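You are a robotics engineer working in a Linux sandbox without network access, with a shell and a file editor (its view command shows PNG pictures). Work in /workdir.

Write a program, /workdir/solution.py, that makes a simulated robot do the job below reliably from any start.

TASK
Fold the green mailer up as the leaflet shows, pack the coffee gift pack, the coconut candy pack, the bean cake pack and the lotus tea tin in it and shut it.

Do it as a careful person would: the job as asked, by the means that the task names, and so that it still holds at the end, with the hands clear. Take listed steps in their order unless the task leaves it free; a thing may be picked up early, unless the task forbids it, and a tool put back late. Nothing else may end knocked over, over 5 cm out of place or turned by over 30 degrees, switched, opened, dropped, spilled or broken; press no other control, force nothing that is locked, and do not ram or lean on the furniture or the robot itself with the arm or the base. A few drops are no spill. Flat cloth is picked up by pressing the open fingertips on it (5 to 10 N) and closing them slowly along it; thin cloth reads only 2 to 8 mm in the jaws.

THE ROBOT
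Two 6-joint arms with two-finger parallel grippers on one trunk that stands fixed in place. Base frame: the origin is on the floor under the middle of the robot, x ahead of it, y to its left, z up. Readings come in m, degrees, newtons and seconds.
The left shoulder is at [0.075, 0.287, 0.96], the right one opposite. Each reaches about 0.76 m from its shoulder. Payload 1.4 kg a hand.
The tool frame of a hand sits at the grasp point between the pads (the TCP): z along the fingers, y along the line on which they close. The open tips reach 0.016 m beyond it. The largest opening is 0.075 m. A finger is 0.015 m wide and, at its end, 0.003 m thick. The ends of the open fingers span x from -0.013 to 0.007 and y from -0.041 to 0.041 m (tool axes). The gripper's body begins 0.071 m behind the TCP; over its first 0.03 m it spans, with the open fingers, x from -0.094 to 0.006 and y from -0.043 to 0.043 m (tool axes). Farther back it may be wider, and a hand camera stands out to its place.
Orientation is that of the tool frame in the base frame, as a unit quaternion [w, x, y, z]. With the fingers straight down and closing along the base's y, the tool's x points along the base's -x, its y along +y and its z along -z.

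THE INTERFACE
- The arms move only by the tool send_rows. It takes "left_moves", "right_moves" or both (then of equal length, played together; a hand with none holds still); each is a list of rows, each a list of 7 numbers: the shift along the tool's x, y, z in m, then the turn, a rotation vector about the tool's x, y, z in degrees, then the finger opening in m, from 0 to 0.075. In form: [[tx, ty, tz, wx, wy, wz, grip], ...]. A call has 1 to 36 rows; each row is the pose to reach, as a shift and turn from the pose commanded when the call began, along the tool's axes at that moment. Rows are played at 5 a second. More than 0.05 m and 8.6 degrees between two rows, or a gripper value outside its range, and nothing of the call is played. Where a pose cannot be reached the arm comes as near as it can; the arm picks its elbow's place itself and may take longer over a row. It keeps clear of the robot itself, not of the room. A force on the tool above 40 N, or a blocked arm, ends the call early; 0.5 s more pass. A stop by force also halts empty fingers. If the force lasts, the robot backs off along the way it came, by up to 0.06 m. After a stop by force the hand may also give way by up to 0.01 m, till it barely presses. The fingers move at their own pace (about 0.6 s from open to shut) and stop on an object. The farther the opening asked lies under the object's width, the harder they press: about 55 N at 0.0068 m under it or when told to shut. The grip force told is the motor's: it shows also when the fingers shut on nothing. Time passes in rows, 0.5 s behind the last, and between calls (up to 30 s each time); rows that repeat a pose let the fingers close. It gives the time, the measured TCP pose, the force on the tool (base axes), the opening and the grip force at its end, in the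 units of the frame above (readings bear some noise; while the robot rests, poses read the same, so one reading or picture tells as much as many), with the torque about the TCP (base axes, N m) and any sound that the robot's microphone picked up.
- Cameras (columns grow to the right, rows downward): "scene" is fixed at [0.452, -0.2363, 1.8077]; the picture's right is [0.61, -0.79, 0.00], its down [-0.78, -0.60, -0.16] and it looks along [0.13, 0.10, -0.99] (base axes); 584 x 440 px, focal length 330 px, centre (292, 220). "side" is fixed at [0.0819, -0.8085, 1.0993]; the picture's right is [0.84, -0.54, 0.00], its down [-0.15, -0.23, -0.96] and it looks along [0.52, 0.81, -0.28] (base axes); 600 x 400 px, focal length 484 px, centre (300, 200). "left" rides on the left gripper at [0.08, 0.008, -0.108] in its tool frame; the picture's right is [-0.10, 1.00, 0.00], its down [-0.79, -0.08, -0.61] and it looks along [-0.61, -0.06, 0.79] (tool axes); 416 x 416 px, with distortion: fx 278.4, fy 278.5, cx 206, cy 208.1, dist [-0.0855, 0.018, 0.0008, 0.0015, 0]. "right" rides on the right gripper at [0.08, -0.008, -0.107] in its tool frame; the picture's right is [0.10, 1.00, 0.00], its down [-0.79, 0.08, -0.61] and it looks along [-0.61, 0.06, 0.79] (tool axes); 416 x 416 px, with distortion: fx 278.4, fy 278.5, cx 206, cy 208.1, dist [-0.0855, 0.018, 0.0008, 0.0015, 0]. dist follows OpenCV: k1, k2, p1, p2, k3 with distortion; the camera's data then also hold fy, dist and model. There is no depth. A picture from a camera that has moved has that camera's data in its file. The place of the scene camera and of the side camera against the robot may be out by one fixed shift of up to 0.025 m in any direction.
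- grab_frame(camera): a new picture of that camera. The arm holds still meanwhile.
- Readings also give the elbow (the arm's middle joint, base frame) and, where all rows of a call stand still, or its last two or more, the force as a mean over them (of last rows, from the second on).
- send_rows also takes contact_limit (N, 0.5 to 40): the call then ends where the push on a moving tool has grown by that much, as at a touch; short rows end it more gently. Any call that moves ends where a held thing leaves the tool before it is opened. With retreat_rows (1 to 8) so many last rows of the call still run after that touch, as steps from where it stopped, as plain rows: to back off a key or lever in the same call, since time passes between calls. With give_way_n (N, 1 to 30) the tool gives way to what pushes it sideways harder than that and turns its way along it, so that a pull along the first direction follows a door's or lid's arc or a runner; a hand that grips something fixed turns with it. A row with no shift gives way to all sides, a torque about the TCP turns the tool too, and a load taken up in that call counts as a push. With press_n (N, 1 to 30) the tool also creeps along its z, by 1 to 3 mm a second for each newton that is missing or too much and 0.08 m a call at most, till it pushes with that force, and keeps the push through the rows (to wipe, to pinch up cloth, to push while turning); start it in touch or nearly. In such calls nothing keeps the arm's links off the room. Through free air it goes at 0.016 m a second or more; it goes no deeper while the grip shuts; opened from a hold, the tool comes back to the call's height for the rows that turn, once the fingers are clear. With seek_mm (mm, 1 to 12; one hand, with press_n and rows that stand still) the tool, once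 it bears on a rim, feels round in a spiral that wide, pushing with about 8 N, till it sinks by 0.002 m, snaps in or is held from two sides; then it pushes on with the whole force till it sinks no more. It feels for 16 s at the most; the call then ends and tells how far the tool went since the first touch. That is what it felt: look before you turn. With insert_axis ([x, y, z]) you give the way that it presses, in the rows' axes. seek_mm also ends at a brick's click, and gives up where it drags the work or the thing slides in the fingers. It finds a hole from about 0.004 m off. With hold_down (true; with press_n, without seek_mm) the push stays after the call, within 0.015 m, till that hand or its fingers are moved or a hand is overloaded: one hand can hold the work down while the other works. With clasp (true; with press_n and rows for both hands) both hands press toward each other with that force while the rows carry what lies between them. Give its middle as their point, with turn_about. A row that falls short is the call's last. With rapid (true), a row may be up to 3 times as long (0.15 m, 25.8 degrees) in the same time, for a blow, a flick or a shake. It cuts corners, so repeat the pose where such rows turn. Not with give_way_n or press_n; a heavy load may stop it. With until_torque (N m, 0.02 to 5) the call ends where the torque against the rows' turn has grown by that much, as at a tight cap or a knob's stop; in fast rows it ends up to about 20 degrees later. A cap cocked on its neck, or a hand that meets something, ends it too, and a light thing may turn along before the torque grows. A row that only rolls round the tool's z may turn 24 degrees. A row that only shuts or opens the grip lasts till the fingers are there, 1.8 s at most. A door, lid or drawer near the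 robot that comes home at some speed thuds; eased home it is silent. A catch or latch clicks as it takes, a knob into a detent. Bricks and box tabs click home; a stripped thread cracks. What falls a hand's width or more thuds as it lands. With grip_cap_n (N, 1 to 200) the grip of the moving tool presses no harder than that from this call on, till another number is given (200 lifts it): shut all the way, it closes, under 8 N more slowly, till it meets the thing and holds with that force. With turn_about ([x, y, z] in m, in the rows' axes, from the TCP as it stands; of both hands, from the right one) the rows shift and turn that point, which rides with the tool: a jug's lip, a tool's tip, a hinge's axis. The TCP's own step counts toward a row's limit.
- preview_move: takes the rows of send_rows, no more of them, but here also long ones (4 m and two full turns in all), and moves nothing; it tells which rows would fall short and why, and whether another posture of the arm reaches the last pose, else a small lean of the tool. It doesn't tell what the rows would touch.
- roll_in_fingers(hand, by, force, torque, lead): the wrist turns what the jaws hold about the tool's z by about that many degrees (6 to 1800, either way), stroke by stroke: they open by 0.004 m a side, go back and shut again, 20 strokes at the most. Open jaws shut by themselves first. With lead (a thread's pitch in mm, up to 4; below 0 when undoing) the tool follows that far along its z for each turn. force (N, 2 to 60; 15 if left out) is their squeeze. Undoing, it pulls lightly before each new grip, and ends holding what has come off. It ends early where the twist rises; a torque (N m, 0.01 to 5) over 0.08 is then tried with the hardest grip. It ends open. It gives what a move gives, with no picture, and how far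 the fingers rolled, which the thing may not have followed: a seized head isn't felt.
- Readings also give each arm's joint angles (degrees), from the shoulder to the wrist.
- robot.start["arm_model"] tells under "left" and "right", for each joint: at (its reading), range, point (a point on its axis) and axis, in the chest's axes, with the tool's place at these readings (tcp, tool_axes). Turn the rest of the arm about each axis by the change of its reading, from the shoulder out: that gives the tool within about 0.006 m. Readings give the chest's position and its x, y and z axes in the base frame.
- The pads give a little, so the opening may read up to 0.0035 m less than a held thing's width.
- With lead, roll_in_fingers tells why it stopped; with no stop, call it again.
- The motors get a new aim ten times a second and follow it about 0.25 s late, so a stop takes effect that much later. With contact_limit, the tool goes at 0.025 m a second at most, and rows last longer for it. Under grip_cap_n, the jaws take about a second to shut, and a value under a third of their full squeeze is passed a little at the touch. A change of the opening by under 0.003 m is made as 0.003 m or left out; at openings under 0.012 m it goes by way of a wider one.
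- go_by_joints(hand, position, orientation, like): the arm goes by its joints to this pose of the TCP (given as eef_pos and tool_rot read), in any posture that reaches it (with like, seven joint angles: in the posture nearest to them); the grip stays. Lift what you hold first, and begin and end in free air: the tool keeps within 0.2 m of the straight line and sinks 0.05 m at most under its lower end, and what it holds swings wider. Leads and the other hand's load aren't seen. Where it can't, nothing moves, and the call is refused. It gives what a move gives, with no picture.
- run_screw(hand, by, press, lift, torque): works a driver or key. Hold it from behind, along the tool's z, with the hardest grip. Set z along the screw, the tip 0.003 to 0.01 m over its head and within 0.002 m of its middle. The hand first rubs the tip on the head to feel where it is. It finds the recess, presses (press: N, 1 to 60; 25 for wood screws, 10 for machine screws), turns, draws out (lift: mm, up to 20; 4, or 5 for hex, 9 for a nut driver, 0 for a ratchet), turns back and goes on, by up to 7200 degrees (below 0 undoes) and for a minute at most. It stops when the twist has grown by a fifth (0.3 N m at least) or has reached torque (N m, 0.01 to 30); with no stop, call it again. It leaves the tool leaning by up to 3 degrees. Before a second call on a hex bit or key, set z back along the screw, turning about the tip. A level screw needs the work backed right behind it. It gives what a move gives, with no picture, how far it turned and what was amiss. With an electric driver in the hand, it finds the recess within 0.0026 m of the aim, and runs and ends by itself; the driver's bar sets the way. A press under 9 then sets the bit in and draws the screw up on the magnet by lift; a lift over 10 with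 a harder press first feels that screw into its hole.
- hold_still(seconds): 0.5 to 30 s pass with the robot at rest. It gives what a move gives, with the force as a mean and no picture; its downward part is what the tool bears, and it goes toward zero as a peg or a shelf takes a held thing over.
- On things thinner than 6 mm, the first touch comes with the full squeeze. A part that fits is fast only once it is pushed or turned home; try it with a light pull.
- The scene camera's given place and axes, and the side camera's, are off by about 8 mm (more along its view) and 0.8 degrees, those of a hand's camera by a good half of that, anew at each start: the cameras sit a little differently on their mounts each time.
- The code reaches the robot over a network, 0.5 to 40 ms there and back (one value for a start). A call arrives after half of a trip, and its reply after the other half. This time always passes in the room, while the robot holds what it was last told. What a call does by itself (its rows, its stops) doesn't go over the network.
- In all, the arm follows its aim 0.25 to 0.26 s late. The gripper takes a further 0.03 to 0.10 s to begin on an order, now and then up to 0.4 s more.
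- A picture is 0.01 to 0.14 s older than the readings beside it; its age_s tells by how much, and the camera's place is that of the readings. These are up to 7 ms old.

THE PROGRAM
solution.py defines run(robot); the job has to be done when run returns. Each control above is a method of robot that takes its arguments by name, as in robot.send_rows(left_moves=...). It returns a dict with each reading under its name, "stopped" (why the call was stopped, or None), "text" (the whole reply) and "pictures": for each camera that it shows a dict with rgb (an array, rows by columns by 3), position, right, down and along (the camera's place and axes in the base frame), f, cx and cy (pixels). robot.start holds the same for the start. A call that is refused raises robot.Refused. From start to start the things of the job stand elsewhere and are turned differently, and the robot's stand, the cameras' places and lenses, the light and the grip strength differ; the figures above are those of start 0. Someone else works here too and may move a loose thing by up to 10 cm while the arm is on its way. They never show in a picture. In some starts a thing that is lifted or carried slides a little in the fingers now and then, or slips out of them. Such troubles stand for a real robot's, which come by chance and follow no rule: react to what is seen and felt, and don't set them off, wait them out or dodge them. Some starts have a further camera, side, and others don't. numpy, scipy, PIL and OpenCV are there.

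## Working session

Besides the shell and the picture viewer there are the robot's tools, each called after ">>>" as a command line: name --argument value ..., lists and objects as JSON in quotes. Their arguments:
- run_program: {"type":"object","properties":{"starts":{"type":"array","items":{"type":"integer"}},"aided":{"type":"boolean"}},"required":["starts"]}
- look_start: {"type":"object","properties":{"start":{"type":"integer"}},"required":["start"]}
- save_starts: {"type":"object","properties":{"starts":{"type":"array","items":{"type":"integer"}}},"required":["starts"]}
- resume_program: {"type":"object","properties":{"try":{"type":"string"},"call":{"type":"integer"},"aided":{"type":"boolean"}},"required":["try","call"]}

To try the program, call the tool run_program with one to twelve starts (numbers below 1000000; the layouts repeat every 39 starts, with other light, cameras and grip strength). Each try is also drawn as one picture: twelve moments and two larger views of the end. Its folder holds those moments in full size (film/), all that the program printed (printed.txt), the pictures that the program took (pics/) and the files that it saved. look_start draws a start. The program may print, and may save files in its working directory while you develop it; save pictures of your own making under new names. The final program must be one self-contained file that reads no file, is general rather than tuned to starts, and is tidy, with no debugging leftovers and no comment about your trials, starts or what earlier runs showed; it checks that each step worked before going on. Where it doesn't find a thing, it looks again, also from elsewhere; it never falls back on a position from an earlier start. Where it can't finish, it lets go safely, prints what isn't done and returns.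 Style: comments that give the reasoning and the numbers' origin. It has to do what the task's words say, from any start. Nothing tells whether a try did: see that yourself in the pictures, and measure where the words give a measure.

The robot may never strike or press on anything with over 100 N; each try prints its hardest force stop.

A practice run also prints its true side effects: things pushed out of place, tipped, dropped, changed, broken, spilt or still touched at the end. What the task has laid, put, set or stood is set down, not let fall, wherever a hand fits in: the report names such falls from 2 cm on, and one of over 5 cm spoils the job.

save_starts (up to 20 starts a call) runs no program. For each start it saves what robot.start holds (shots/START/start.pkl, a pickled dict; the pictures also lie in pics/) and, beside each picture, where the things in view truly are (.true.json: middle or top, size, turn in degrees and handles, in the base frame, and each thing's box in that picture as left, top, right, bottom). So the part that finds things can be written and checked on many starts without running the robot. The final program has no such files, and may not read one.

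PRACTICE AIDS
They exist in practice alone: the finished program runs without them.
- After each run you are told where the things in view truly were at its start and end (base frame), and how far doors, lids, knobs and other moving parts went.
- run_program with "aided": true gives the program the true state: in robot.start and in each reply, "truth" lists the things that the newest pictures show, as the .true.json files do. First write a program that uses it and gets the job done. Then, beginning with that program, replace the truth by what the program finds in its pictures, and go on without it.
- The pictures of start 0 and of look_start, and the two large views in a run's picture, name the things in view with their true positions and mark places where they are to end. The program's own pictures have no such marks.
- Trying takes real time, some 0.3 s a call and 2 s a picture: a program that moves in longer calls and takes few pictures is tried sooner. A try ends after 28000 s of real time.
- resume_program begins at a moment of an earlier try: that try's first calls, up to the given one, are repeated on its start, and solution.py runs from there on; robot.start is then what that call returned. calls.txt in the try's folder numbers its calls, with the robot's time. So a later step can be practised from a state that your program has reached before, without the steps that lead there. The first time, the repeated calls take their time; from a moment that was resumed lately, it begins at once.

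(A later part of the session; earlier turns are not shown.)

```bash
cd /workdir && cat src/a_geo.py src/b_box.py
```

```text
import math

import cv2
import numpy as np
from scipy.ndimage import map_coordinates
from scipy.optimize import least_squares

# Lengths are in mm and forces in N throughout; only the robot's calls use metres.
TABLE = 720.0
UP = np.array([0.0, 0.0, 1.0])


class Failed(Exception):
    """A step could not be done; the text says what is missing."""


# ---------------------------------------------------------------- geometry

def turn(vector):
    """Rotation matrix of a rotation vector in radians."""
    return cv2.Rodrigues(np.asarray(vector, float))[0]


def turn_vector(R):
    angle = math.acos(min(1.0, max(-1.0, (np.trace(R) - 1) / 2)))
    if angle > 3.0:
        return cv2.Rodrigues(np.ascontiguousarray(R))[0].ravel()
    axis = np.array([R[2, 1] - R[1, 2], R[0, 2] - R[2, 0], R[1, 0] - R[0, 1]])
    return axis * (0.5 if angle < 1e-4 else angle / (2 * math.sin(angle)))


def sin(degrees):
    return math.sin(math.radians(degrees))


def cos(degrees):
    return math.cos(math.radians(degrees))


def rot_x(degrees):
    c, s = cos(degrees), sin(degrees)
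    return np.array([[1, 0, 0], [0, c, -s], [0, s, c]])


def rot_y(degrees):
    c, s = cos(degrees), sin(degrees)
    return np.array([[c, 0, s], [0, 1, 0], [-s, 0, c]])


def rot_z(degrees):
    c, s = cos(degrees), sin(degrees)
    return np.array([[c, -s, 0], [s, c, 0], [0, 0, 1]])


def pose(p=(0, 0, 0), R=np.eye(3)):
    T = np.eye(4)
    T[:3, :3], T[:3, 3] = R, p
    return T


def nudge(six):
    """Pose of a small shift (first three) and turn (last three, radians)."""
    return pose(six[:3], turn(six[3:]))


def inverse(T):
    return pose(-T[:3, :3].T @ T[:3, 3], T[:3, :3].T)


def apply(T, points):
    return np.asarray(points, float) @ T[:3, :3].T + T[:3, 3]


def on_table(x, y, yaw):
    return pose((x, y, TABLE), rot_z(yaw))


def yaw_of(T):
    return math.degrees(math.atan2(T[1, 0], T[0, 0]))


def unit(v):
    v = np.asarray(v, float)
    return v / (np.linalg.norm(v, axis=-1, keepdims=True) + 1e-12)


def from_quaternion(q):
    w, x, y, z = unit(q)
    return np.array([[1 - 2 * (y * y + z * z), 2 * (x * y - w * z), 2 * (x * z + w * y)],
                     [2 * (x * y + w * z), 1 - 2 * (x * x + z * z), 2 * (y * z - w * x)],
                     [2 * (x * z - w * y), 2 * (y * z + w * x), 1 - 2 * (x * x + y * y)]])


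def to_quaternion(R):
    vector = turn_vector(R)
    half = np.linalg.norm(vector) / 2
    return [math.cos(half), *map(float, math.sin(half) * unit(vector))]


def lean(toward, tilt, yaw):
    """A hand's orientation: turned by yaw about the vertical (0: camera on the near side,
    jaws closing along y), then the fingertips swung by tilt toward the azimuth given."""
    return rot_z(toward) @ rot_y(-tilt) @ rot_z(yaw - toward) @ rot_y(180)


# ---------------------------------------------------------------- the arms
# Both arms are the same chain (figures from robot.start["arm_model"]): a vertical axis, three
# parallel ones, a wrist that swings sideways, and a roll. Angles here are in radians and have
# the same sense for both arms.

SIGN = {'left': 1, 'right': -1}
SHOULDER_Z, SHOULDER_OUT, UPPER_ARM, FOREARM, WRIST = 960.0, 20.0, 264.0, 252.3, 74.0
ELBOW_BEND = math.radians(13.75)
WRIST_TO_TCP = np.array([44.0, 0.0, 166.0])
LIMITS = np.radians([[-145, 145], [-88, 118], [2, 175], [-88, 88], [-88, 88], [-118, 118]])


def chain(side, q):
    """The tool's pose, and each joint's axis and a point on it."""
    out = np.array([math.cos(q[0]), math.sin(q[0]), 0.0])
    across = np.array([-out[1], out[0], 0.0])
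    points = [np.array([60.0, 300.0 * SIGN[side], SHOULDER_Z])]
    pitch = q[1] + q[2] + q[3]
    for length, slope in ((SHOULDER_OUT, math.pi / 2), (UPPER_ARM, q[1]),
                          (FOREARM, q[1] + q[2] - ELBOW_BEND), (WRIST, pitch)):
        points.append(points[-1] + length * (math.sin(slope) * out + math.cos(slope) * UP))
    wrist = rot_z(math.degrees(q[0])) @ rot_y(math.degrees(pitch))
    R = wrist @ rot_x(math.degrees(q[4])) @ rot_z(math.degrees(q[5]))
    axes = np.array([UP, across, across, across, wrist[:, 0], R[:, 2]])
    return pose(points[-1] + R @ WRIST_TO_TCP, R), axes, np.array(points + points[-1:])


def forward(side, q):
    return chain(side, q)[0]


def solve(side, T):
    """Joint angles for a pose, and the room left to the nearest limit in degrees (< 0: none)."""
    R = T[:3, :3]
    x, y, z = T[:3, 3] - R @ WRIST_TO_TCP - (60.0, 300.0 * SIGN[side], SHOULDER_Z)
    azimuth = math.atan2(y, x)
    local = rot_z(-math.degrees(azimuth)) @ R
    pitch = math.atan2(local[0, 2], local[2, 2]) % (2 * math.pi)
    swing = -math.asin(min(1.0, max(-1.0, local[1, 2])))
    roll = math.atan2(local[1, 0], local[1, 1])
    out = math.hypot(x, y) - SHOULDER_OUT - WRIST * math.sin(pitch)
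    high = z - WRIST * math.cos(pitch)
    c = (out * out + high * high - UPPER_ARM ** 2 - FOREARM ** 2) / (2 * UPPER_ARM * FOREARM)
    bend = math.acos(min(1.0, max(-1.0, c)))
    shoulder = math.atan2(out, high) - math.atan2(FOREARM * math.sin(bend),
                                                  UPPER_ARM + FOREARM * math.cos(bend))
    elbow = bend + ELBOW_BEND
    q = np.array([azimuth, shoulder, elbow, pitch - shoulder - elbow, swing, roll])
    room = min((q - LIMITS[:, 0]).min(), (LIMITS[:, 1] - q).min(), 2 * (0.96 - c))
    return q, math.degrees(room)


def torques(side, q, point, force):
    """The joints' torques in N m from the arm's weight, and those that push with this force."""
    T, axes, joints = chain(side, q)
    weight = np.zeros(6)
    for mass, centre, carriers in ((1.2, (joints[1] + joints[2]) / 2, 2), (1.0, (joints[2] + joints[3]) / 2, 3),
                                   (0.45, joints[4], 4), (1.1, apply(T, (-41, 0, -111)), 5)):
        arms = centre - joints[:carriers]
        weight[:carriers] -= 9.81 * mass * (axes[:carriers, 0] * arms[:, 1] - axes[:carriers, 1] * arms[:, 0])
    return weight / 1000, (axes * np.cross(apply(T, point) - joints, force)).sum(1) / 1000


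# ---------------------------------------------------------------- the mailer
# Mailer frame: origin on the table under the middle of the floor, x toward the lid, y to the
# left. The outline and creases were measured on rectified pictures of the flat blank. A crease's
# angle is 0 when flat and 90 in the finished box.

CARD = 2.6
WALL_X, EAR_Y, SIDE_Y, LID_X, TUCK_X, WING_Y = 56.5, 100.0, 103.3, 114.1, 224.0, 92.4
TOP_Y, INNER_Y, RIM_Y = 161.3, 168.1, 222.6


def both_halves(half):
    return half + [(x, -y) for x, y in half[::-1] if y]


def make_panels():
    """name: (parent, point on the crease, its axis, outline on the flat blank), parents first."""
    panels = {
        'floor': (None, None, None, both_halves([(-WALL_X, SIDE_Y), (WALL_X, SIDE_Y)])),
        'front': ('floor', (-WALL_X, 0), (0, 1), both_halves([(-LID_X, EAR_Y), (-WALL_X, EAR_Y)])),
        'back': ('floor', (WALL_X, 0), (0, -1), both_halves([(WALL_X, EAR_Y), (LID_X, EAR_Y)])),
        'lid': ('back', (LID_X, 0), (0, -1), both_halves([(LID_X, WING_Y), (TUCK_X, WING_Y)])),
        'tuck': ('lid', (TUCK_X, 0), (0, -1), both_halves(
            [(TUCK_X, 86.7), (255, 86.7), (265.3, 84), (272.6, 76.7), (275.3, 66.5)]))}
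    ear = [(59.5, EAR_Y), (59.5, 148), (62, 150.8), (96.5, 150.8), (109.7, 126), (112, EAR_Y)]
    wing = [(116.5, WING_Y), (117.6, 101.3), (126.6, 114.4), (139.8, 126.3), (160, 140), (200, 140),
            (216.5, WING_Y)]
    for side, s in SIGN.items():
        for name, parent, crease, outline in (
                ('front ear', 'front', EAR_Y, [(-x, y) for x, y in ear]),
                ('back ear', 'back', EAR_Y, ear),
                ('wing', 'lid', WING_Y, wing),
                ('outer', 'floor', SIDE_Y, [(-57.3, SIDE_Y), (-57.3, TOP_Y), (57.3, TOP_Y), (57.3, SIDE_Y)]),
                ('top', side + ' outer', TOP_Y, [(-53.3, TOP_Y), (-53.3, INNER_Y), (53.3, INNER_Y), (53.3, TOP_Y)]),
                ('inner', side + ' top', INNER_Y, [(-53, INNER_Y), (-49.8, RIM_Y), (49.8, RIM_Y), (53, INNER_Y)])):
            panels[f'{side} {name}'] = (parent, (0, s * crease), (s, 0), [(x, s * y) for x, y in outline])
    return panels


PANELS = make_panels()
PANEL_LOW = np.array([np.min(p[3], 0) for p in PANELS.values()])
PANEL_HIGH = np.array([np.max(p[3], 0) for p in PANELS.values()])


class Mailer:
    """Where the mailer lies and how far each crease is folded, as far as is known."""

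    def __init__(self, place, folds=None):
        self.place = place
        self.folds = dict.fromkeys(list(PANELS)[1:], 0.0)
        self.folds.update(folds or {})

    def frames(self):
        """For each panel, the pose that takes a point of the flat blank to where it now is."""
        frames = {'floor': self.place}
        for name, fold in self.folds.items():
            parent, point, axis, _ = PANELS[name]
            R = turn(np.array([*axis, 0.0]) * math.radians(fold))
            pivot = np.array([*point, CARD / 2])
            frames[name] = frames[parent] @ pose(pivot - R @ pivot, R)
        return frames


def panel_gaps(frames, points):
    """Distances from points to the rectangles round the panels (frames stacked in PANELS' order)."""
    local = np.einsum('kpi,kij->kpj', points[None] - frames[:, None, :3, 3], frames[:, :3, :3])
    flat = local[..., :2] - np.clip(local[..., :2], PANEL_LOW[:, None], PANEL_HIGH[:, None])
    return np.sqrt((flat ** 2).sum(-1) + (local[..., 2] - CARD / 2) ** 2) - CARD / 2
```

```bash
cd /workdir && cat src/c_body.py
```

```text
# ---------------------------------------------------------------- moving

# Stiffness of the joints in N m / rad, found by pressing on the table. A push is made by
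# commanding each joint beyond its place by torque / stiffness.
STIFFNESS = np.array([80.0, 80.0, 80.0, 10.0, 10.0, 10.0])
# Each joint rests this far short of its command (friction; for the first also play in the gear).
LAG = np.radians([0.25, 0.38, 0.27, 0.24, 0.25, 0.22])
PLAY = np.radians([0.13, 0, 0, 0, 0, 0])
# How far the links give under load unseen by the motors, per N m; fitted to hand-camera pictures.
FLEX = np.radians([0.0, 0.05, 0.08, 0.4, 1.0, 0.0])
# The same fit puts the shoulders this far off their nominal place (mm, then radians).
USUAL_SEAT = np.array([3.0, 1.0, -3.0, 0.0, -0.0213, 0.0])
TIP = np.array([0.0, 0.0, 16.0])
OPEN = 75.0
# Balls (x, y, z, radius in the tool frame) that cover the hand; a finger's y counts from its pad.
FINGER_BALLS = np.array([[0, 1, 11, 6], [-3, 2, 0, 8], [-3, 3, -13, 9], [-19, 3, -14, 10], [-7, 7, -32, 13],
                         [-35, 7, -34, 14], [-58, 10, -52, 16], [-10, 10, -52, 16]], float)
HAND_BALLS = np.array([[x, y, -80, 27] for x in (-16, -44, -72) for y in (-22, 22)]
                      + [[-44, 0, -120, 35], [-44, 0, -166, 35], [88, 0, -122, 20], [50, 0, -125, 14],
                         [15, 0, -125, 14]], float)
# The robot's own deck, seen in the scene camera: it reaches out to here and is this high.
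DECK_X, DECK_Z = 170.0, 900.0


def ball_gap(a, b):
    return (np.linalg.norm(a[:, None, :3] - b[None, :, :3], axis=2) - a[:, None, 3] - b[None, :, 3]).min()


class Aim:
    """A wish for one hand: its point `tip` at p, turned to R, pushing with `force`."""

    def __init__(self, p, R, gap, force=(0, 0, 0), tip=TIP):
        self.p, self.R, self.gap = np.array(p, float), R, float(gap)
        self.force, self.tip = np.array(force, float), np.array(tip, float)

    def tool(self):
        return pose(self.p - self.R @ self.tip, self.R)

    def but(self, shift=(0, 0, 0), **changes):
        new = Aim(self.p + shift, self.R, self.gap, self.force, self.tip)
        for name, value in changes.items():
            setattr(new, name, value if name == 'gap' else np.array(value, float))
        return new

    def toward(self, other, t):
        start = apply(self.tool(), other.tip)
        return Aim(start + t * (other.p - start), self.R @ turn(t * turn_vector(self.R.T @ other.R)),
                   self.gap + t * (other.gap - self.gap), self.force + t * (other.force - self.force), other.tip)


def seat_pose(seat):
    return pose(SHOULDER_Z * UP) @ nudge(seat) @ pose(-SHOULDER_Z * UP)


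class Arm:
    """One arm's readings, its last command, and what is known of its errors."""

    def __init__(self, side, reply):
        self.side = side
        self.seat = seat_pose(USUAL_SEAT)
        self.offsets = np.zeros(6)      # true joint angles less the read ones
        self.mount = np.eye(4)          # how the hand's camera sits off its given place
        self.heading = np.zeros(6)      # the way each joint last turned, -1 to 1
        self.note(reply)
        self.gap_command = min(OPEN, self.gap)
        self.aim = Aim((0, 0, 0), np.eye(3), 0)
        self.lose_track()

    def note(self, reply):
        self.read = pose(np.array(reply[self.side + '_eef_pos']) * 1000,
                         from_quaternion(reply[self.side + '_tool_rot']))
        self.q_read = solve(self.side, self.read)[0]
        self.gap = reply[self.side + '_finger_gap'] * 1000

    def lose_track(self):
        """After a call was cut short, the robot's command is only known to be near the reading."""
        self.command, self.q_motor, self.exact = self.read, self.q_read, False
        self.aim = self.here(self.aim.tip)

    def loaded_joints(self):
        """The read joint angles with the links' give added, but not yet the offsets."""
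        weight = torques(self.side, self.q_read, TIP, np.zeros(3))[0]
        return self.q_read + FLEX * (weight - STIFFNESS * (self.q_motor - self.q_read)) - PLAY * self.heading

    def joints(self):
        return self.loaded_joints() + self.offsets

    def tool(self):
        return self.seat @ forward(self.side, self.joints())

    def here(self, tip=TIP):
        T = self.tool()
        return Aim(apply(T, tip), T[:3, :3], self.gap_command, tip=tip)

    def solve(self, aim):
        """True joint angles for an aim, the motors' angles that bring it about, and the room left."""
        q, room = solve(self.side, inverse(self.seat) @ aim.tool())
        weight, push = torques(self.side, q, aim.tip, aim.force)
        motor = q - self.offsets - FLEX * (weight - push) + push / STIFFNESS
        return q, motor, min(room + 3, solve(self.side, forward(self.side, motor))[1])

    def balls(self, q=None, gap=None):
        """Balls that cover the arm from the elbow on."""
        T, axes, joints = chain(self.side, self.joints() if q is None else q)
        finger = FINGER_BALLS + (0, (self.gap if gap is None else gap) / 2, 0, 0)
        hand = np.vstack([finger, finger * (1, -1, 1, 1), HAND_BALLS])
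        hand[:, :3] = apply(T, hand[:, :3])
        forearm = [[*(joints[3] + t * (joints[2] - joints[3])), 38] for t in (0, 0.25, 0.5, 0.75, 1)]
        balls = np.vstack([hand, forearm, [*(joints[4] - 55 * axes[4]), 35]])
        balls[:, :3] = apply(self.seat, balls[:, :3])
        return balls

    def track(self, motors, gaps):
        """Rows through these motor angles: split to a row's limits, and ahead by the joints' lag."""
        rows = []
        for motor, gap in zip(motors, gaps):
            start = self.q_motor
            step = inverse(forward(self.side, start)) @ forward(self.side, motor)
            parts = math.ceil(max(np.linalg.norm(step[:3, 3]) / 38, np.linalg.norm(turn_vector(step[:3, :3])) / 0.11,
                                  1e-6))
            self.heading = np.clip(self.heading + (motor - start) / 0.003, -1, 1)
            rows += [(forward(self.side, start + (motor - start) * (i + 1) / parts + LAG * self.heading), gap)
                     for i in range(parts)]
            self.q_motor = motor
        return rows


class Body:
    """Both arms: turns aims into rows and keeps track of what was commanded."""

    def __init__(self, robot):
        self.robot = robot
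        self.arms = {side: Arm(side, robot.start) for side in SIGN}
        self.mailer = None
        self.reply = robot.start
        self.scene_mount = np.eye(4)
        self.casts = dict.fromkeys(('scene', 'left', 'right'), (0.0, 0.0, 0.0))

    def look(self, camera):
        data = self.robot.grab_frame(camera=camera)['pictures'][camera]
        if camera == 'scene':
            return Picture(data, given_camera(data) @ self.scene_mount, self.casts[camera], (0.5, 0.02))
        arm = self.arms[camera]
        place = arm.tool() @ inverse(arm.read) @ given_camera(data) @ arm.mount
        return Picture(data, place, self.casts[camera], (1.0, 0.25))

    def other(self, side):
        return self.arms['left' if side == 'right' else 'right']

    def note(self, reply):
        self.reply = reply
        for arm in self.arms.values():
            arm.note(reply)

    def play(self, tracks, **options):
        """Plays lists of (pose, gap) commands, one list a hand. False if they were cut short."""
        count = max(map(len, tracks.values()))
        tracks = {side: track + track[-1:] * (count - len(track)) for side, track in tracks.items()}
        for first in range(0, count, 36):
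            moves = {}
            for side, track in tracks.items():
                back = inverse(self.arms[side].command)
                moves[side + '_moves'] = [
                    [*map(float, (back @ T)[:3, 3] / 1000), *map(float, np.degrees(turn_vector((back @ T)[:3, :3]))),
                     min(max(gap, 0.0), OPEN) / 1000] for T, gap in track[first:first + 36]]
            self.note(self.robot.send_rows(**moves, **options))
            short = any('out of reach' in key for key in self.reply)
            for side, track in tracks.items():
                arm = self.arms[side]
                arm.command, arm.gap_command = track[first:first + 36][-1]
                if short or self.reply['stopped']:
                    arm.lose_track()
            if short or self.reply['stopped']:
                return False
        return True

    def move(self, step=20.0, swing=7.0, rest=0, options=None, **ways):
        """Moves the hands in straight lines through their aims, by `step` mm or `swing` degrees a row."""
        plans = {}
        for side, way in ways.items():
            arm, aims = self.arms[side], []
            for goal in way:
                start = aims[-1] if aims else arm.aim
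                count = math.ceil(max(np.linalg.norm(goal.p - apply(start.tool(), goal.tip)) / step,
                                      math.degrees(np.linalg.norm(turn_vector(start.R.T @ goal.R))) / swing,
                                      np.linalg.norm(goal.force - start.force) / 8, 1e-6) - 1e-7)
                aims += [start.toward(goal, (i + 1) / count) for i in range(count)]
            _, motors, rooms = zip(*map(arm.solve, aims))
            if min(rooms) < 0:
                raise Failed(f'the {side} hand cannot reach where it is needed')
            plans[side] = motors, aims
        return self.follow(plans, rest, options or {})

    def follow(self, plans, rest, options):
        tracks = {}
        for side, (motors, aims) in plans.items():
            rows = self.arms[side].track(motors, [aim.gap for aim in aims])
            tracks[side] = rows + rows[-1:] * rest
            self.arms[side].aim = aims[-1]
        return self.play(tracks, **options)

    def clearance(self, side, q, gap, frames, others):
        """How far an arm at these true joint angles stays from everything it should not touch."""
        mine = self.arms[side].balls(q, gap)
        centres, radii = mine[:, :3], mine[:, 3]
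        deck = np.hypot(np.maximum(centres[:, 0] - DECK_X, 0), np.maximum(centres[:, 2] - DECK_Z, 0))
        gaps = [(centres[:, 2] - radii).min() - TABLE - 10, (deck - radii).min(), ball_gap(mine, others) - 15]
        if frames is not None:
            gaps.append((panel_gaps(frames, centres) - radii).min())
        return min(gaps)

    def route(self, side, goal, gap):
        """True joint angles that lead to the goal through free air, by way of random higher
        postures if the direct way is barred. Near both ends only their own clearance is asked."""
        start = self.arms[side].joints()
        frames = self.mailer and np.array(list(self.mailer.frames().values()))
        others = self.other(side).balls()
        ends = [(q, self.clearance(side, q, gap, frames, others)) for q in (start, goal)]

        def free(a, b):
            for t in np.linspace(0, 1, 2 + int(np.abs(b - a).max() / 0.04))[1:]:
                q = a + t * (b - a)
                wanted = min([25.0] + [room - 2 + 25 * np.abs(q - end).max() for end, room in ends])
                if self.clearance(side, q, gap, frames, others) < wanted:
                    return False
            return True

        if free(start, goal):
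            return []
        random = np.random.default_rng(0)
        for attempt in range(400):
            spread = 0.1 + attempt / 400
            stops = []
            for t in ((0.5,), (0.1, 0.9))[attempt % 2]:
                lift = random.uniform(0, spread)
                q = start + (t + random.normal(0, 0.15)) * (goal - start) + random.normal(0, spread / 3, 6)
                stops.append(np.clip(q + lift * np.array([0, -1, 0, 1, 0, 0]), LIMITS[:, 0] + 0.1, LIMITS[:, 1] - 0.1))
            if all(free(a, b) for a, b in zip([start] + stops, stops + [goal])):
                return stops
        raise Failed(f'the {side} hand finds no free way')

    def travel(self, rest=0, **goals):
        """Takes hands through free air to their aims, by the joints."""
        plans = {}
        for side, aim in goals.items():
            arm = self.arms[side]
            q, motor, room = arm.solve(aim)
            if room < 0:
                raise Failed(f'the {side} hand cannot reach where it is needed')
            stops = [arm.q_motor] + [stop + motor - q for stop in self.route(side, q, aim.gap)] + [motor]
            motors = [a + t * (b - a) for a, b in zip(stops, stops[1:])
                      for t in np.linspace(0, 1, 2 + int(np.abs(b - a).max() / 0.35))[1:]]
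            plans[side] = motors, [aim] * len(motors)
        if not self.follow(plans, rest, {}):
            return False
        for side in goals:
            arm = self.arms[side]
            if not arm.exact:   # rows are relative; only this call takes a pose as it is
                self.note(self.robot.go_by_joints(hand=side, position=list(map(float, arm.command[:3, 3] / 1000)),
                                                  orientation=to_quaternion(arm.command[:3, :3])))
                arm.exact = True
        return True
```

```bash
cd /workdir && cat src/f_fold.py
```

```text
# ---------------------------------------------------------------- folding

class Half:
    """Steps are written for the mailer's left half, worked by the left hand while the right one
    holds; this mirrors them for the other half."""

    def __init__(self, body, side):
        self.body, self.side, self.s = body, side, SIGN[side]
        self.worker, self.holder = body.arms[side], body.other(side)

    def aim(self, p, attitude, gap=0.0, force=(0, 0, 0), finger=0):
        """An aim in the mailer's frame. `finger` 1 or -1 picks the pad on that side of the tool's y."""
        place, mirror = self.body.mailer.place, np.array([1, self.s, 1])
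        R = attitude if isinstance(attitude, np.ndarray) else lean(*attitude)
        R = place[:3, :3] @ (R * np.outer(mirror, mirror))
        return Aim(apply(place, mirror * p), R, gap, place[:3, :3] @ (mirror * force),
                   TIP + (0, self.s * finger * gap / 2, 0))

    def reached(self, arm):
        """Where the point that an arm last aimed with now is, in the mailer's frame."""
        return apply(inverse(self.body.mailer.place), arm.here(arm.aim.tip).p) * (1, self.s, 1)

    def move(self, work=None, hold=None, **how):
        ways = {arm.side: way for arm, way in ((self.worker, work), (self.holder, hold)) if way}
        return self.body.move(**ways, **how)

    def travel(self, work=None, hold=None):
        for arm, aim in ((self.holder, hold), (self.worker, work)):
            if aim and not self.body.travel(**{arm.side: aim}):
                return False
        return True


def observe(body, cameras=('scene',), **folds):
    """Brings the mailer's place, and the creases named with their spreads, up to date."""
    folds = {name.replace('_', ' '): spread for name, spread in folds.items()}
    pictures = [body.look(camera) for camera in cameras]
    fit = Fit(pictures, body.mailer, place=(6, 2), folds=folds, pixels=8)
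    if not agrees(fit, 60):
        fit = Fit(pictures, search(pictures[0], body.mailer, 130, range(-40, 41, 3)), place=(6, 2), folds=folds)
    body.mailer = fit.mailer
    return fit


def touch_down(aim, force):
    """Aims that bring a fingertip down on a spot and load it. The last millimetres go slowly,
    since a quicker landing is read as a blow."""
    return [aim.but((0, 0, z)) for z in (8, 4.5, 2, 0)] + [aim.but(force=(0, 0, -1.5)), aim.but(force=(0, 0, -force))]


def square_up(body, target):
    """Drags the flat blank with both hands until it lies square to the robot at the target."""
    for _ in range(8):
        start = body.mailer.place
        angle, shift = yaw_of(inverse(start) @ target), (target - start)[:3, 3]
        if abs(angle) < 2.5 and np.abs(shift).max() < 9:
            return
        spots = {side: np.array([np.clip(420 - start[0, 3], 0, 150), 75 * s, CARD + 1]) for side, s in SIGN.items()}
        share = min(1, 80 / max(np.linalg.norm(apply(target, p) - apply(start, p)) for p in spots.values()))
        goal = pose(start[:3, 3] + share * shift, start[:3, :3] @ rot_z(share * angle))
        above, down, drag, up = {}, {}, {}, {}
        for side, spot in spots.items():
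            # Card grips the table about as well as the fingertips grip card: it follows by 70 %.
            way = apply(goal, spot) - apply(start, spot)
            way = way / 0.7 + 4 * unit(way)
            first = Aim(apply(start, spot) - 0.15 * way, lean(-90 * SIGN[side], 32, 0), 0)
            last, pull = first.but(way), 2.5 * (unit(way) - UP)
            above[side], down[side] = first.but((0, 0, 25)), touch_down(first, 2.5)
            drag[side] = [first.but(force=pull), last.but(force=pull), last.but(force=-2.5 * UP)]
            up[side] = [last, last.but((0, 0, 25))]
        for side in SIGN:
            body.travel(**{side: above[side]})
        if body.move(**down) and body.move(step=12, **drag):
            body.mailer.place = goal
        body.move(**up)
        observe(body)
        check('slid')
    raise Failed('the blank does not slide square')


def press(half, p, attitude, gap=0.0, force=12):
    """The holding hand pins the card to the table with its fingertips."""
    spot = half.aim((*p, CARD + 1), attitude, gap)
    half.travel(hold=spot.but((0, 0, 28)))
    half.move(hold=touch_down(spot, force))


def let_go(half, away=(0, 0, 30)):
    light = half.holder.aim.but(force=(0, 0, 0))
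    away = half.aim(away, (0, 0, 0)).p - half.body.mailer.place[:3, 3]
    half.move(hold=[light.but(force=-2 * UP), light, light.but(10 * UP), light.but(away)], step=25)


def lift_flap(half, x, crease, edge, attitude, angle, gap=60):
    """Raises a flap that lies flat on the table. Nothing gets under it, so a pad is pressed against
    its cut edge and takes the edge up by friction, far enough for the crease to keep a bend."""
    def pad(y, z, force=(0, 0, 0)):
        return half.aim((x, y, z), attitude, gap, force, finger=1)

    half.travel(pad(edge + 8, 30))
    half.move([pad(edge + 8, z) for z in (9, 6, 4, 2)] + [pad(edge + 8, 2, -UP)], rest=1)
    low = half.reached(half.worker)[2]
    # A tip that slides quickly over the table rises and misses the edge.
    half.move([pad(edge + 7, low, -1.5 * UP), pad(edge, low, (0, -2, -1.5)), pad(edge - 1, low, (0, -4, -1.5)),
               pad(edge - 1, low, (0, -7, -1.5))], step=1.3, rest=1)
    radius, centre = edge - crease, half.reached(half.worker)[1] - (edge - crease)
    check('edge z %.1f y %.1f' % (low, centre - crease))
    half.move([pad(centre + radius * cos(a), low + radius * sin(a), rot_x(0.6 * a) @ (0, -6, min(1, a / 10)))
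               for a in (0, *range(2, angle + 1, 4))], step=5)
    check('lifted')
    _, y, z = half.reached(half.worker)
    half.move([half.worker.aim.but(force=(0, 0, 0)), pad(y + 15, z + 5), pad(edge + 15, z + 15)], step=12)


def between(table, at):
    """Reads a row of numbers off a table {key: row} between its keys."""
    return tuple(np.interp(at, list(table), column) for column in zip(*table.values()))


def fold_back_wall(half):
    def behind(angle, y, off=0.0, radius=110):
        return np.array([WALL_X, y, CARD / 2]) + rot_y(-angle) @ (radius, 0, -off)

    def fork(p, angle=0):
        *attitude, roll = between({0: (-80, 66, 5, 0), 20: (-85, 75, 3, 5), 80: (-90, 80, 0, 45), 100: (-90, 75, 0, 60)}, angle)
        return half.aim(p, rot_y(-roll) @ lean(*attitude), OPEN, finger=1)

    def blade(angle, y=65, off=4.0, force=0.0):
        attitude = between({30: (-76, 78, 12), 70: (-88, 75, 2), 100: (-92, 65, -2), 130: (-90, 52, 0), 170: (-90, 45, 0)}, angle)
        return half.aim(behind(angle, y, off, 128 - angle / 6), attitude, 0, rot_y(-angle) @ (0, 0, force))

    press(half, (180, -40), (25, 35, 20), force=8)
    lift_flap(half, 180, WING_Y, 140, (-15, 30, 0), 42)
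    let_go(half)
    check('wing')
    press(half, (-10, -30), (30, 38, 60), force=10)
    half.travel(fork((178, 160, 30)))
    half.move([fork((178, 155, 9)), fork((178, 150, 5.5)), fork((178, 145, 3.5))], step=12)
    half.move([fork((178, 110, 3.5)), fork((172, 75, 5))], step=6)
    check('under')
    half.move([fork(behind(a, 75), a) for a in range(5, 101, 5)], step=15)
    check('raised')
    half.move([fork(behind(a, 75), a) for a in range(90, 34, -5)] + [fork(behind(35, 165), 22)], step=20)
    let_go(half)
    check('out')
    half.body.mailer.folds.update({'back': 42, half.side + ' wing': 12})
    press(half, (0, -150), (90, 35, 0), force=12)
    half.travel(blade(27, 165))
    half.move([blade(27)] + [blade(a, force=1) for a in range(35, 156, 5)], step=15, rest=1)
    check('over')
    half.move([blade(a) for a in range(145, 54, -10)] + [blade(55, 165)], step=25)
    let_go(half)
    half.body.mailer.folds.update({'back': 72})
    check('back')
```

```bash
cd /workdir && cat src/d_see.py src/e_cal.py
```

```text
# ---------------------------------------------------------------- seeing the mailer

def given_camera(data):
    U, _, V = np.linalg.svd(np.column_stack([data['right'], data['down'], data['along']]))
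    return pose(np.array(data['position']) * 1000, U @ V)


class Picture:
    def __init__(self, data, camera, cast=(0.0, 0.0, 0.0), slack=(0.0, 0.0)):
        self.camera, self.slack = camera, slack
        self.rgb = data['rgb']
        self.focal = np.array([data['f'], data.get('fy', data['f'])])
        self.centre = np.array([data['cx'], data['cy']])
        self.dist = np.array(data.get('dist', np.zeros(5)), float)
        # Ratios of colours do not change in shadow, and a colour cast only shifts their logarithms.
        # Measured log(G/R): card 0.41, table -0.22; log(G/B): 0.28 for both; the grey arms have 0.
        self.logs = np.log(cv2.GaussianBlur(self.rgb.astype(np.float32), (0, 0), 0.6) + 8) - np.float32(cast)
        self.green = self.logs[..., 1] - self.logs[..., 0]
        self.yellow = self.logs[..., 1] - self.logs[..., 2]
        card = (self.green > 0.22) & (self.yellow > 0.08) & (self.logs[..., 1] > 3.5)
        table = (self.green < -0.06) & (self.yellow > 0.12) & (self.logs[..., 1] > 3.7)
        self.evidence = card.astype(np.float32) - table

    def colour_cast(self):
        """What this camera adds to the logarithms of R, G and B, judged by the card's colour."""
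        inside = cv2.erode((self.evidence > 0).astype(np.uint8), np.ones((15, 15))) > 0
        return np.array([0.41 - np.median(self.green[inside]), 0.0, 0.28 - np.median(self.yellow[inside])])

    def project(self, points, camera=None):
        local = apply(inverse(self.camera if camera is None else camera), points)
        x, y = (local[..., i] / np.maximum(local[..., 2], 5.0) for i in (0, 1))
        k1, k2, p1, p2, k3 = self.dist
        r = np.minimum(x * x + y * y, 2.0)
        gain = 1 + r * (k1 + r * (k2 + r * k3))
        x, y = np.clip(x, -9, 9), np.clip(y, -9, 9)
        bent = np.stack([x * gain + 2 * p1 * x * y + p2 * (r + 2 * x * x),
                         y * gain + p1 * (r + 2 * y * y) + 2 * p2 * x * y], -1)
        return self.centre + self.focal * bent

    def silhouette(self, mailer, camera=None):
        mask = np.zeros(self.green.shape, np.uint8)
        for name, frame in mailer.frames().items():
            outline = self.project(apply(frame, OUTLINES[name]), camera)
            cv2.fillPoly(mask, [np.round(outline * 8).astype(np.int32)], 1, shift=3)
        return mask


def outline_points(corners, spacing):
    """Points along a closed outline, and the direction of the outline at each."""
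    points, ways = [], []
    for a, b in zip(corners, corners[1:] + corners[:1]):
        a, b = np.array([*a, 0.0]), np.array([*b, 0.0])
        count = max(1, round(np.linalg.norm(b - a) / spacing))
        points += [a + (b - a) * i / count for i in range(count)]
        ways += [(b - a) / count] * count
    return np.array(points), np.array(ways)


OUTLINES = {name: outline_points(panel[3], 15)[0] + (0, 0, CARD / 2) for name, panel in PANELS.items()}
EDGES = {name: outline_points(panel[3], 4) for name, panel in PANELS.items()}


def search(picture, mailer, reach, turns):
    """The place within `reach` and among these turns where the mailer's shape covers most card
    and least table. Picture and shape are both laid flat on the table, 3 mm a cell."""
    cell, margin = 3.0, round(reach / 3.0)
    steps = cell * np.arange(-105 - margin, 106 + margin)
    grid = np.stack([*np.meshgrid(steps, steps, indexing='ij'), np.zeros((len(steps),) * 2)], -1)
    grid += mailer.place[:3, 3]
    pixels = picture.project(grid).astype(np.float32)
    pixels[apply(inverse(picture.camera), grid)[..., 2] < 20] = -9
    seen = cv2.remap(picture.evidence, pixels[..., 0], pixels[..., 1], cv2.INTER_LINEAR)
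    flat = max(map(abs, mailer.folds.values())) < 10
    inner = np.ascontiguousarray(pixels[margin:-margin, margin:-margin])
    best = (-np.inf, None)
    for angle in turns:
        turned = Mailer(mailer.place @ pose(R=rot_z(angle)), mailer.folds)
        if flat:    # drawn from above, so that parts outside the picture are there too
            shape = np.zeros(inner.shape[:2], np.float32)
            for name, frame in turned.frames().items():
                corners = (apply(frame, OUTLINES[name]) - mailer.place[:3, 3])[:, 1::-1] / cell + 105
                cv2.fillPoly(shape, [np.round(corners * 8).astype(np.int32)], 1.0, shift=3)
        else:
            shape = cv2.remap(picture.silhouette(turned).astype(np.float32), inner[..., 0], inner[..., 1],
                              cv2.INTER_LINEAR)
        scores = cv2.matchTemplate(seen, shape, cv2.TM_CCORR)
        at = np.array(np.unravel_index(scores.argmax(), scores.shape))
        if scores.max() > best[0]:
            best = (scores.max(), pose([*(cell * (at - margin)), 0]) @ turned.place)
    return Mailer(best[1], mailer.folds)


class Fit:
    """Fits the mailer's outline to the borders between card and table in some pictures.

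    The spreads say what may change and by about how much: the mailer's place (mm, degrees), creases
    by name (degrees), and each picture's camera (its `slack`). `pixels`: how far off it may start."""

    def __init__(self, pictures, mailer, place=(0, 0), folds=None, pixels=8):
        self.pictures, self.start, self.names = pictures, mailer, list(folds or {})
        self.spread = np.array([place[0], place[0], place[1]] + [folds[name] for name in self.names]
                               + [v for p in pictures for v in [p.slack[0]] * 3 + [math.radians(p.slack[1])] * 3], float)
        x = np.zeros(len(self.spread))      # in units of the spreads
        for reach in (pixels, pixels, 0.6 * pixels + 1, 0.3 * pixels + 2, 3, 3):
            cameras, mailer = self.state(x)
            samples, normals, misses, denied = zip(*[borders(p, c, mailer, reach) for p, c in zip(pictures, cameras)])
            normals, misses, at = np.vstack(normals), np.concatenate(misses), self.locate(x, samples)
            slopes = np.column_stack([((self.locate(x + 1e-3 * e, samples) - at) * normals).sum(1) / 1e-3
                                      for e in np.eye(len(x))])
            step = np.zeros(len(x))
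            for _ in range(8):
                # Neighbouring samples share their errors, so each counts as if 1.5 pixels uncertain.
                weights = 1 / (1 + ((misses - slopes @ step) / max(0.6, reach / 4)) ** 2) / 1.5 ** 2
                known = slopes.T @ (slopes * weights[:, None]) + np.eye(len(x))
                step = np.linalg.solve(known, slopes.T @ (weights * misses) - x)
            x += step
        self.cameras, self.mailer = self.state(x)
        self.covariance = np.linalg.inv(known) * np.outer(self.spread, self.spread)
        self.doubt = dict(zip(['x', 'y', 'yaw'] + self.names, np.sqrt(np.diag(self.covariance))))
        self.matched, self.denied = int((np.abs(misses - slopes @ step) < 1.2).sum()), sum(denied)

    def state(self, x):
        x, folds = x * self.spread, dict(self.start.folds)
        for name, change in zip(self.names, x[3:]):
            folds[name] += change
        cameras = [p.camera @ nudge(v) for p, v in zip(self.pictures, x[3 + len(self.names):].reshape(-1, 6))]
        return cameras, Mailer(self.start.place @ pose((x[0], x[1], 0), rot_z(x[2])), folds)

    def locate(self, x, samples):
        cameras, mailer = self.state(x)
        frames = np.array(list(mailer.frames().values()))
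        return np.vstack([p.project(on_panels(frames, *s), c) for p, c, s in zip(self.pictures, cameras, samples)])


def on_panels(frames, panels, points):
    return np.einsum('nij,nj->ni', frames[panels, :3, :3], points) + frames[panels, :3, 3]


def borders(picture, camera, mailer, reach):
    """Outline points that stand against the table, their outward normals in the picture, and
    how many pixels farther out the card really ends."""
    frames, panels, points, ways = np.array(list(mailer.frames().values())), [], [], []
    for index, (name, frame) in enumerate(zip(PANELS, frames)):
        # The cut edges are dark: the green ends where the face turned to the camera does.
        height = CARD * (apply(inverse(frame), camera[:3, 3])[2] > CARD / 2)
        edge = EDGES[name][0] + EDGES[name][1] / 2 + (0, 0, height)
        before = apply(inverse(camera) @ frame, edge)[:, 2] > 30
        panels += [index] * before.sum()
        points.append(edge[before])
        ways.append(EDGES[name][1][before])
    panels, points = np.array(panels, int), np.vstack(points)
    at = picture.project(on_panels(frames, panels, points), camera)
    along = unit(picture.project(on_panels(frames, panels, points + np.vstack(ways) / 10), camera) - at)
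    normals = np.column_stack([along[:, 1], -along[:, 0]])

    def read(image, offsets, order):
        spots = at[:, None] + np.asarray(offsets, float)[None, :, None] * normals[:, None]
        return map_coordinates(image, [spots[..., 1], spots[..., 0]], order=order, output=float)

    covered = read(picture.silhouette(mailer, camera), (-4, -2.2, 2.2, 4), 0)
    outward = covered[:, 1] - covered[:, 2]
    normals *= outward[:, None]
    free = np.where(outward > 0, covered[:, 3], covered[:, 0]) == 0
    keep = (outward != 0) & free & ((at > 3) & (at < np.array(picture.green.shape[::-1]) - 4)).all(1)
    panels, points, at, normals = panels[keep], points[keep], at[keep], normals[keep]

    offsets = np.arange(-round(reach) - 3.5, round(reach) + 3.6, 0.5)
    green, kind = read(picture.green, offsets, 1), read(picture.evidence, offsets, 1)
    drop = green[:, 5:-9] - green[:, 9:-5]
    drop *= (np.maximum(kind[:, 1:-13], kind[:, 3:-11]) > 0.5) & (np.minimum(kind[:, 11:-3], kind[:, 14:]) < -0.5)
    rows = np.arange(len(at))
    best = np.clip((drop * (1 - 0.3 * np.abs(offsets[7:-7]) / reach)).argmax(1), 1, drop.shape[1] - 2)
    a, b, c = (drop[rows, best + i] for i in (-1, 0, 1))
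    misses = offsets[best + 7] + 0.5 * np.clip(0.5 * (a - c) / np.minimum(a - 2 * b + c, -1e-6), -1, 1)
    found = b > 0.15
    # Where the same colour lies on both sides, the picture denies that an edge is here.
    middle = len(offsets) // 2
    denied = int((~found & (kind[:, middle - 5] * kind[:, middle + 5] > 0.5)).sum())
    return (panels[found], points[found]), normals[found], misses[found], denied


# ---------------------------------------------------------------- calibration on the flat blank

def parking(side):
    """Out of the scene camera's way, and still over the work table."""
    s = SIGN[side]
    return Aim((250, s * 470, 950), lean(s * 45, 10, s * 35), OPEN)


def park(body, *sides):
    for _ in range(3):
        if body.travel(**{side: parking(side) for side in sides or SIGN}):
            return
    raise Failed('the hands cannot get clear of the work')


def agrees(fit, least):
    return fit.matched >= least and fit.denied <= 0.15 * fit.matched


def apart(a, b):
    """How far the blank's ends are from each other in two places."""
    ends = [(250, 0, 0), (0, 220, 0), (0, -220, 0)]
    return np.linalg.norm(apply(a, ends) - apply(b, ends), axis=1).max()


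def find_blank(body):
    """The flat blank as the scene camera shows it, searched for over the whole work area."""
    for _ in range(3):
        picture = body.look('scene')
        guess = search(picture, Mailer(on_table(380, -40, 0)), 240, range(-88, 89, 4))
        picture.slack = (12, 0.8)
        fit = Fit([picture], guess, place=(30, 6))
        if agrees(fit, 150):
            return picture, fit
    raise Failed('the flat mailer is not to be seen')


# Views for the left hand (mirrored for the right): lean toward, tilt, yaw, the fingertips' height,
# and the spot on the blank to look at. They turn every joint both ways.
VIEWS = [(-30, 15, -30, 190, 40, 20), (-40, 45, -40, 120, 80, 0), (-100, 45, -100, 110, 20, -30),
         (-110, 35, -10, 90, 0, -40), (-30, 15, 60, 100, 20, 20), (30, 35, 50, 110, 60, 60),
         (10, 45, -20, 80, 90, 30), (20, 25, -90, 100, 30, 0), (-60, 15, -130, 100, 0, 0),
         (-70, 10, -50, 70, -20, 50), (-60, 50, 20, 110, 60, -20), (0, 20, 0, 130, -20, 0)]


def sight_blank(body, side):
    """Pictures of the blank from many postures; for each, where the camera truly was."""
    s, arm, blank, sightings = SIGN[side], body.arms[side], body.mailer, []
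    for toward, tilt, yaw, height, x, y in VIEWS:
        R = lean(s * toward, tilt, s * yaw)
        # The upper half of the picture is free of the fingers; this is the ray through its middle.
        eye, ray = R @ (80, 0, -124), R @ (-0.33, 0, 1.0)
        for nearer in (0, 40, 80, 120, -40):
            spot = apply(blank.place, (x, s * y, 0)) + nearer * np.array([-0.6, 0.8 * s, 0])
            aim = Aim(spot + ray * (height + eye[2]) / ray[2] - eye, R, 0)
            q, _, room = arm.solve(aim)
            if room > 3 and body.clearance(side, q, 0, None, body.other(side).balls()) > 35:
                break
        else:
            continue
        if len(sightings) == 9 or not body.travel(rest=1, **{side: aim}):
            continue
        picture = body.look(side)
        if not sightings and (picture.evidence > 0).mean() > 0.1:
            body.casts[side] = body.casts[side] + picture.colour_cast()
        given = inverse(arm.tool()) @ picture.camera @ inverse(arm.mount)
        picture.camera = blank.place @ inverse(search(picture, blank, 70, range(-10, 11, 2)).place) @ picture.camera
        picture.slack = (30, 6)
        for pixels in (14, 5):
            fit = Fit([picture], blank, pixels=pixels)
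            picture.camera = fit.cameras[0]
        if agrees(fit, 70):
            sightings.append((arm.loaded_joints(), given, inverse(blank.place) @ picture.camera, fit.covariance[3:, 3:]))
    return sightings


def fit_arms(place, sightings):
    """Each arm's joint offsets, camera mount and seat, and the blank's place, that explain the
    sightings. The spreads are those met in practice."""
    spread = np.concatenate([np.radians([1.2, 0.6, 0.7, 2.5, 1, 2.5]), [3, 3, 5], np.radians([0.35] * 3),
                             [4, 2.5, 1.5], np.radians([0.2, 0.3, 0.05])])
    spread = np.concatenate([spread, spread, [40, 40, 3]])
    scatter = np.diag([0.5] * 3 + [0.002] * 3) ** 2
    weights = {side: [np.linalg.inv(np.linalg.cholesky(one[3] + scatter)) for one in sightings[side]] for side in SIGN}

    def unpack(x):
        x = x * spread
        arms = {side: (v[:6], nudge(v[6:12]), seat_pose(USUAL_SEAT + v[12:])) for side, v in zip(SIGN, (x[:18], x[18:36]))}
        return arms, place @ pose((x[36], x[37], 0), rot_z(x[38]))

    def misfits(x):
        arms, blank = unpack(x)
        out = []
        for side, (offsets, mount, seat) in arms.items():
            for (q, given, seen, _), weight in zip(sightings[side], weights[side]):
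                error = inverse(blank @ seen) @ seat @ forward(side, q + offsets) @ given @ mount
                error = weight @ np.concatenate([error[:3, 3], turn_vector(error[:3, :3])])
                out.append(error / (1 + error @ error / 25) ** 0.25)
        return np.concatenate(out + [x])

    result = least_squares(misfits, np.zeros(39), method='lm', xtol=1e-4, ftol=1e-4)
    return (*unpack(result.x), 2 * result.cost / sum(map(len, sightings.values())))


def calibrate(body):
    """The readings are some degrees off. The blank's outline is known, so pictures of it tell
    where the hands truly are; the scene camera is then fitted to the same blank."""
    park(body)
    picture, before = find_blank(body)
    body.casts['scene'] = picture.colour_cast()
    for _ in range(3):
        body.mailer = Mailer(before.mailer.place)
        sightings = {}
        for side in SIGN:
            sightings[side] = sight_blank(body, side)
            park(body, side)
        picture, after = find_blank(body)
        # It is no yardstick if someone moved it meanwhile.
        still = apart(after.mailer.place, before.mailer.place) < 4
        before = after
        if still and min(map(len, sightings.values())) >= 5:
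            break
    else:
        raise Failed('the hand cameras get no good view of the mailer')
    arms, place, misfit = fit_arms(body.mailer.place, sightings)
    log('calibrated', {k: len(v) for k, v in sightings.items()}, round(misfit, 1))
    for side, arm in body.arms.items():
        arm.offsets, arm.mount, arm.seat = arms[side]
        arm.aim = arm.here()
    body.mailer = Mailer(place)
    given = picture.camera
    picture.camera = place @ inverse(after.mailer.place) @ after.cameras[0]
    body.scene_mount = inverse(given) @ Fit([picture], body.mailer, pixels=4).cameras[0]
```

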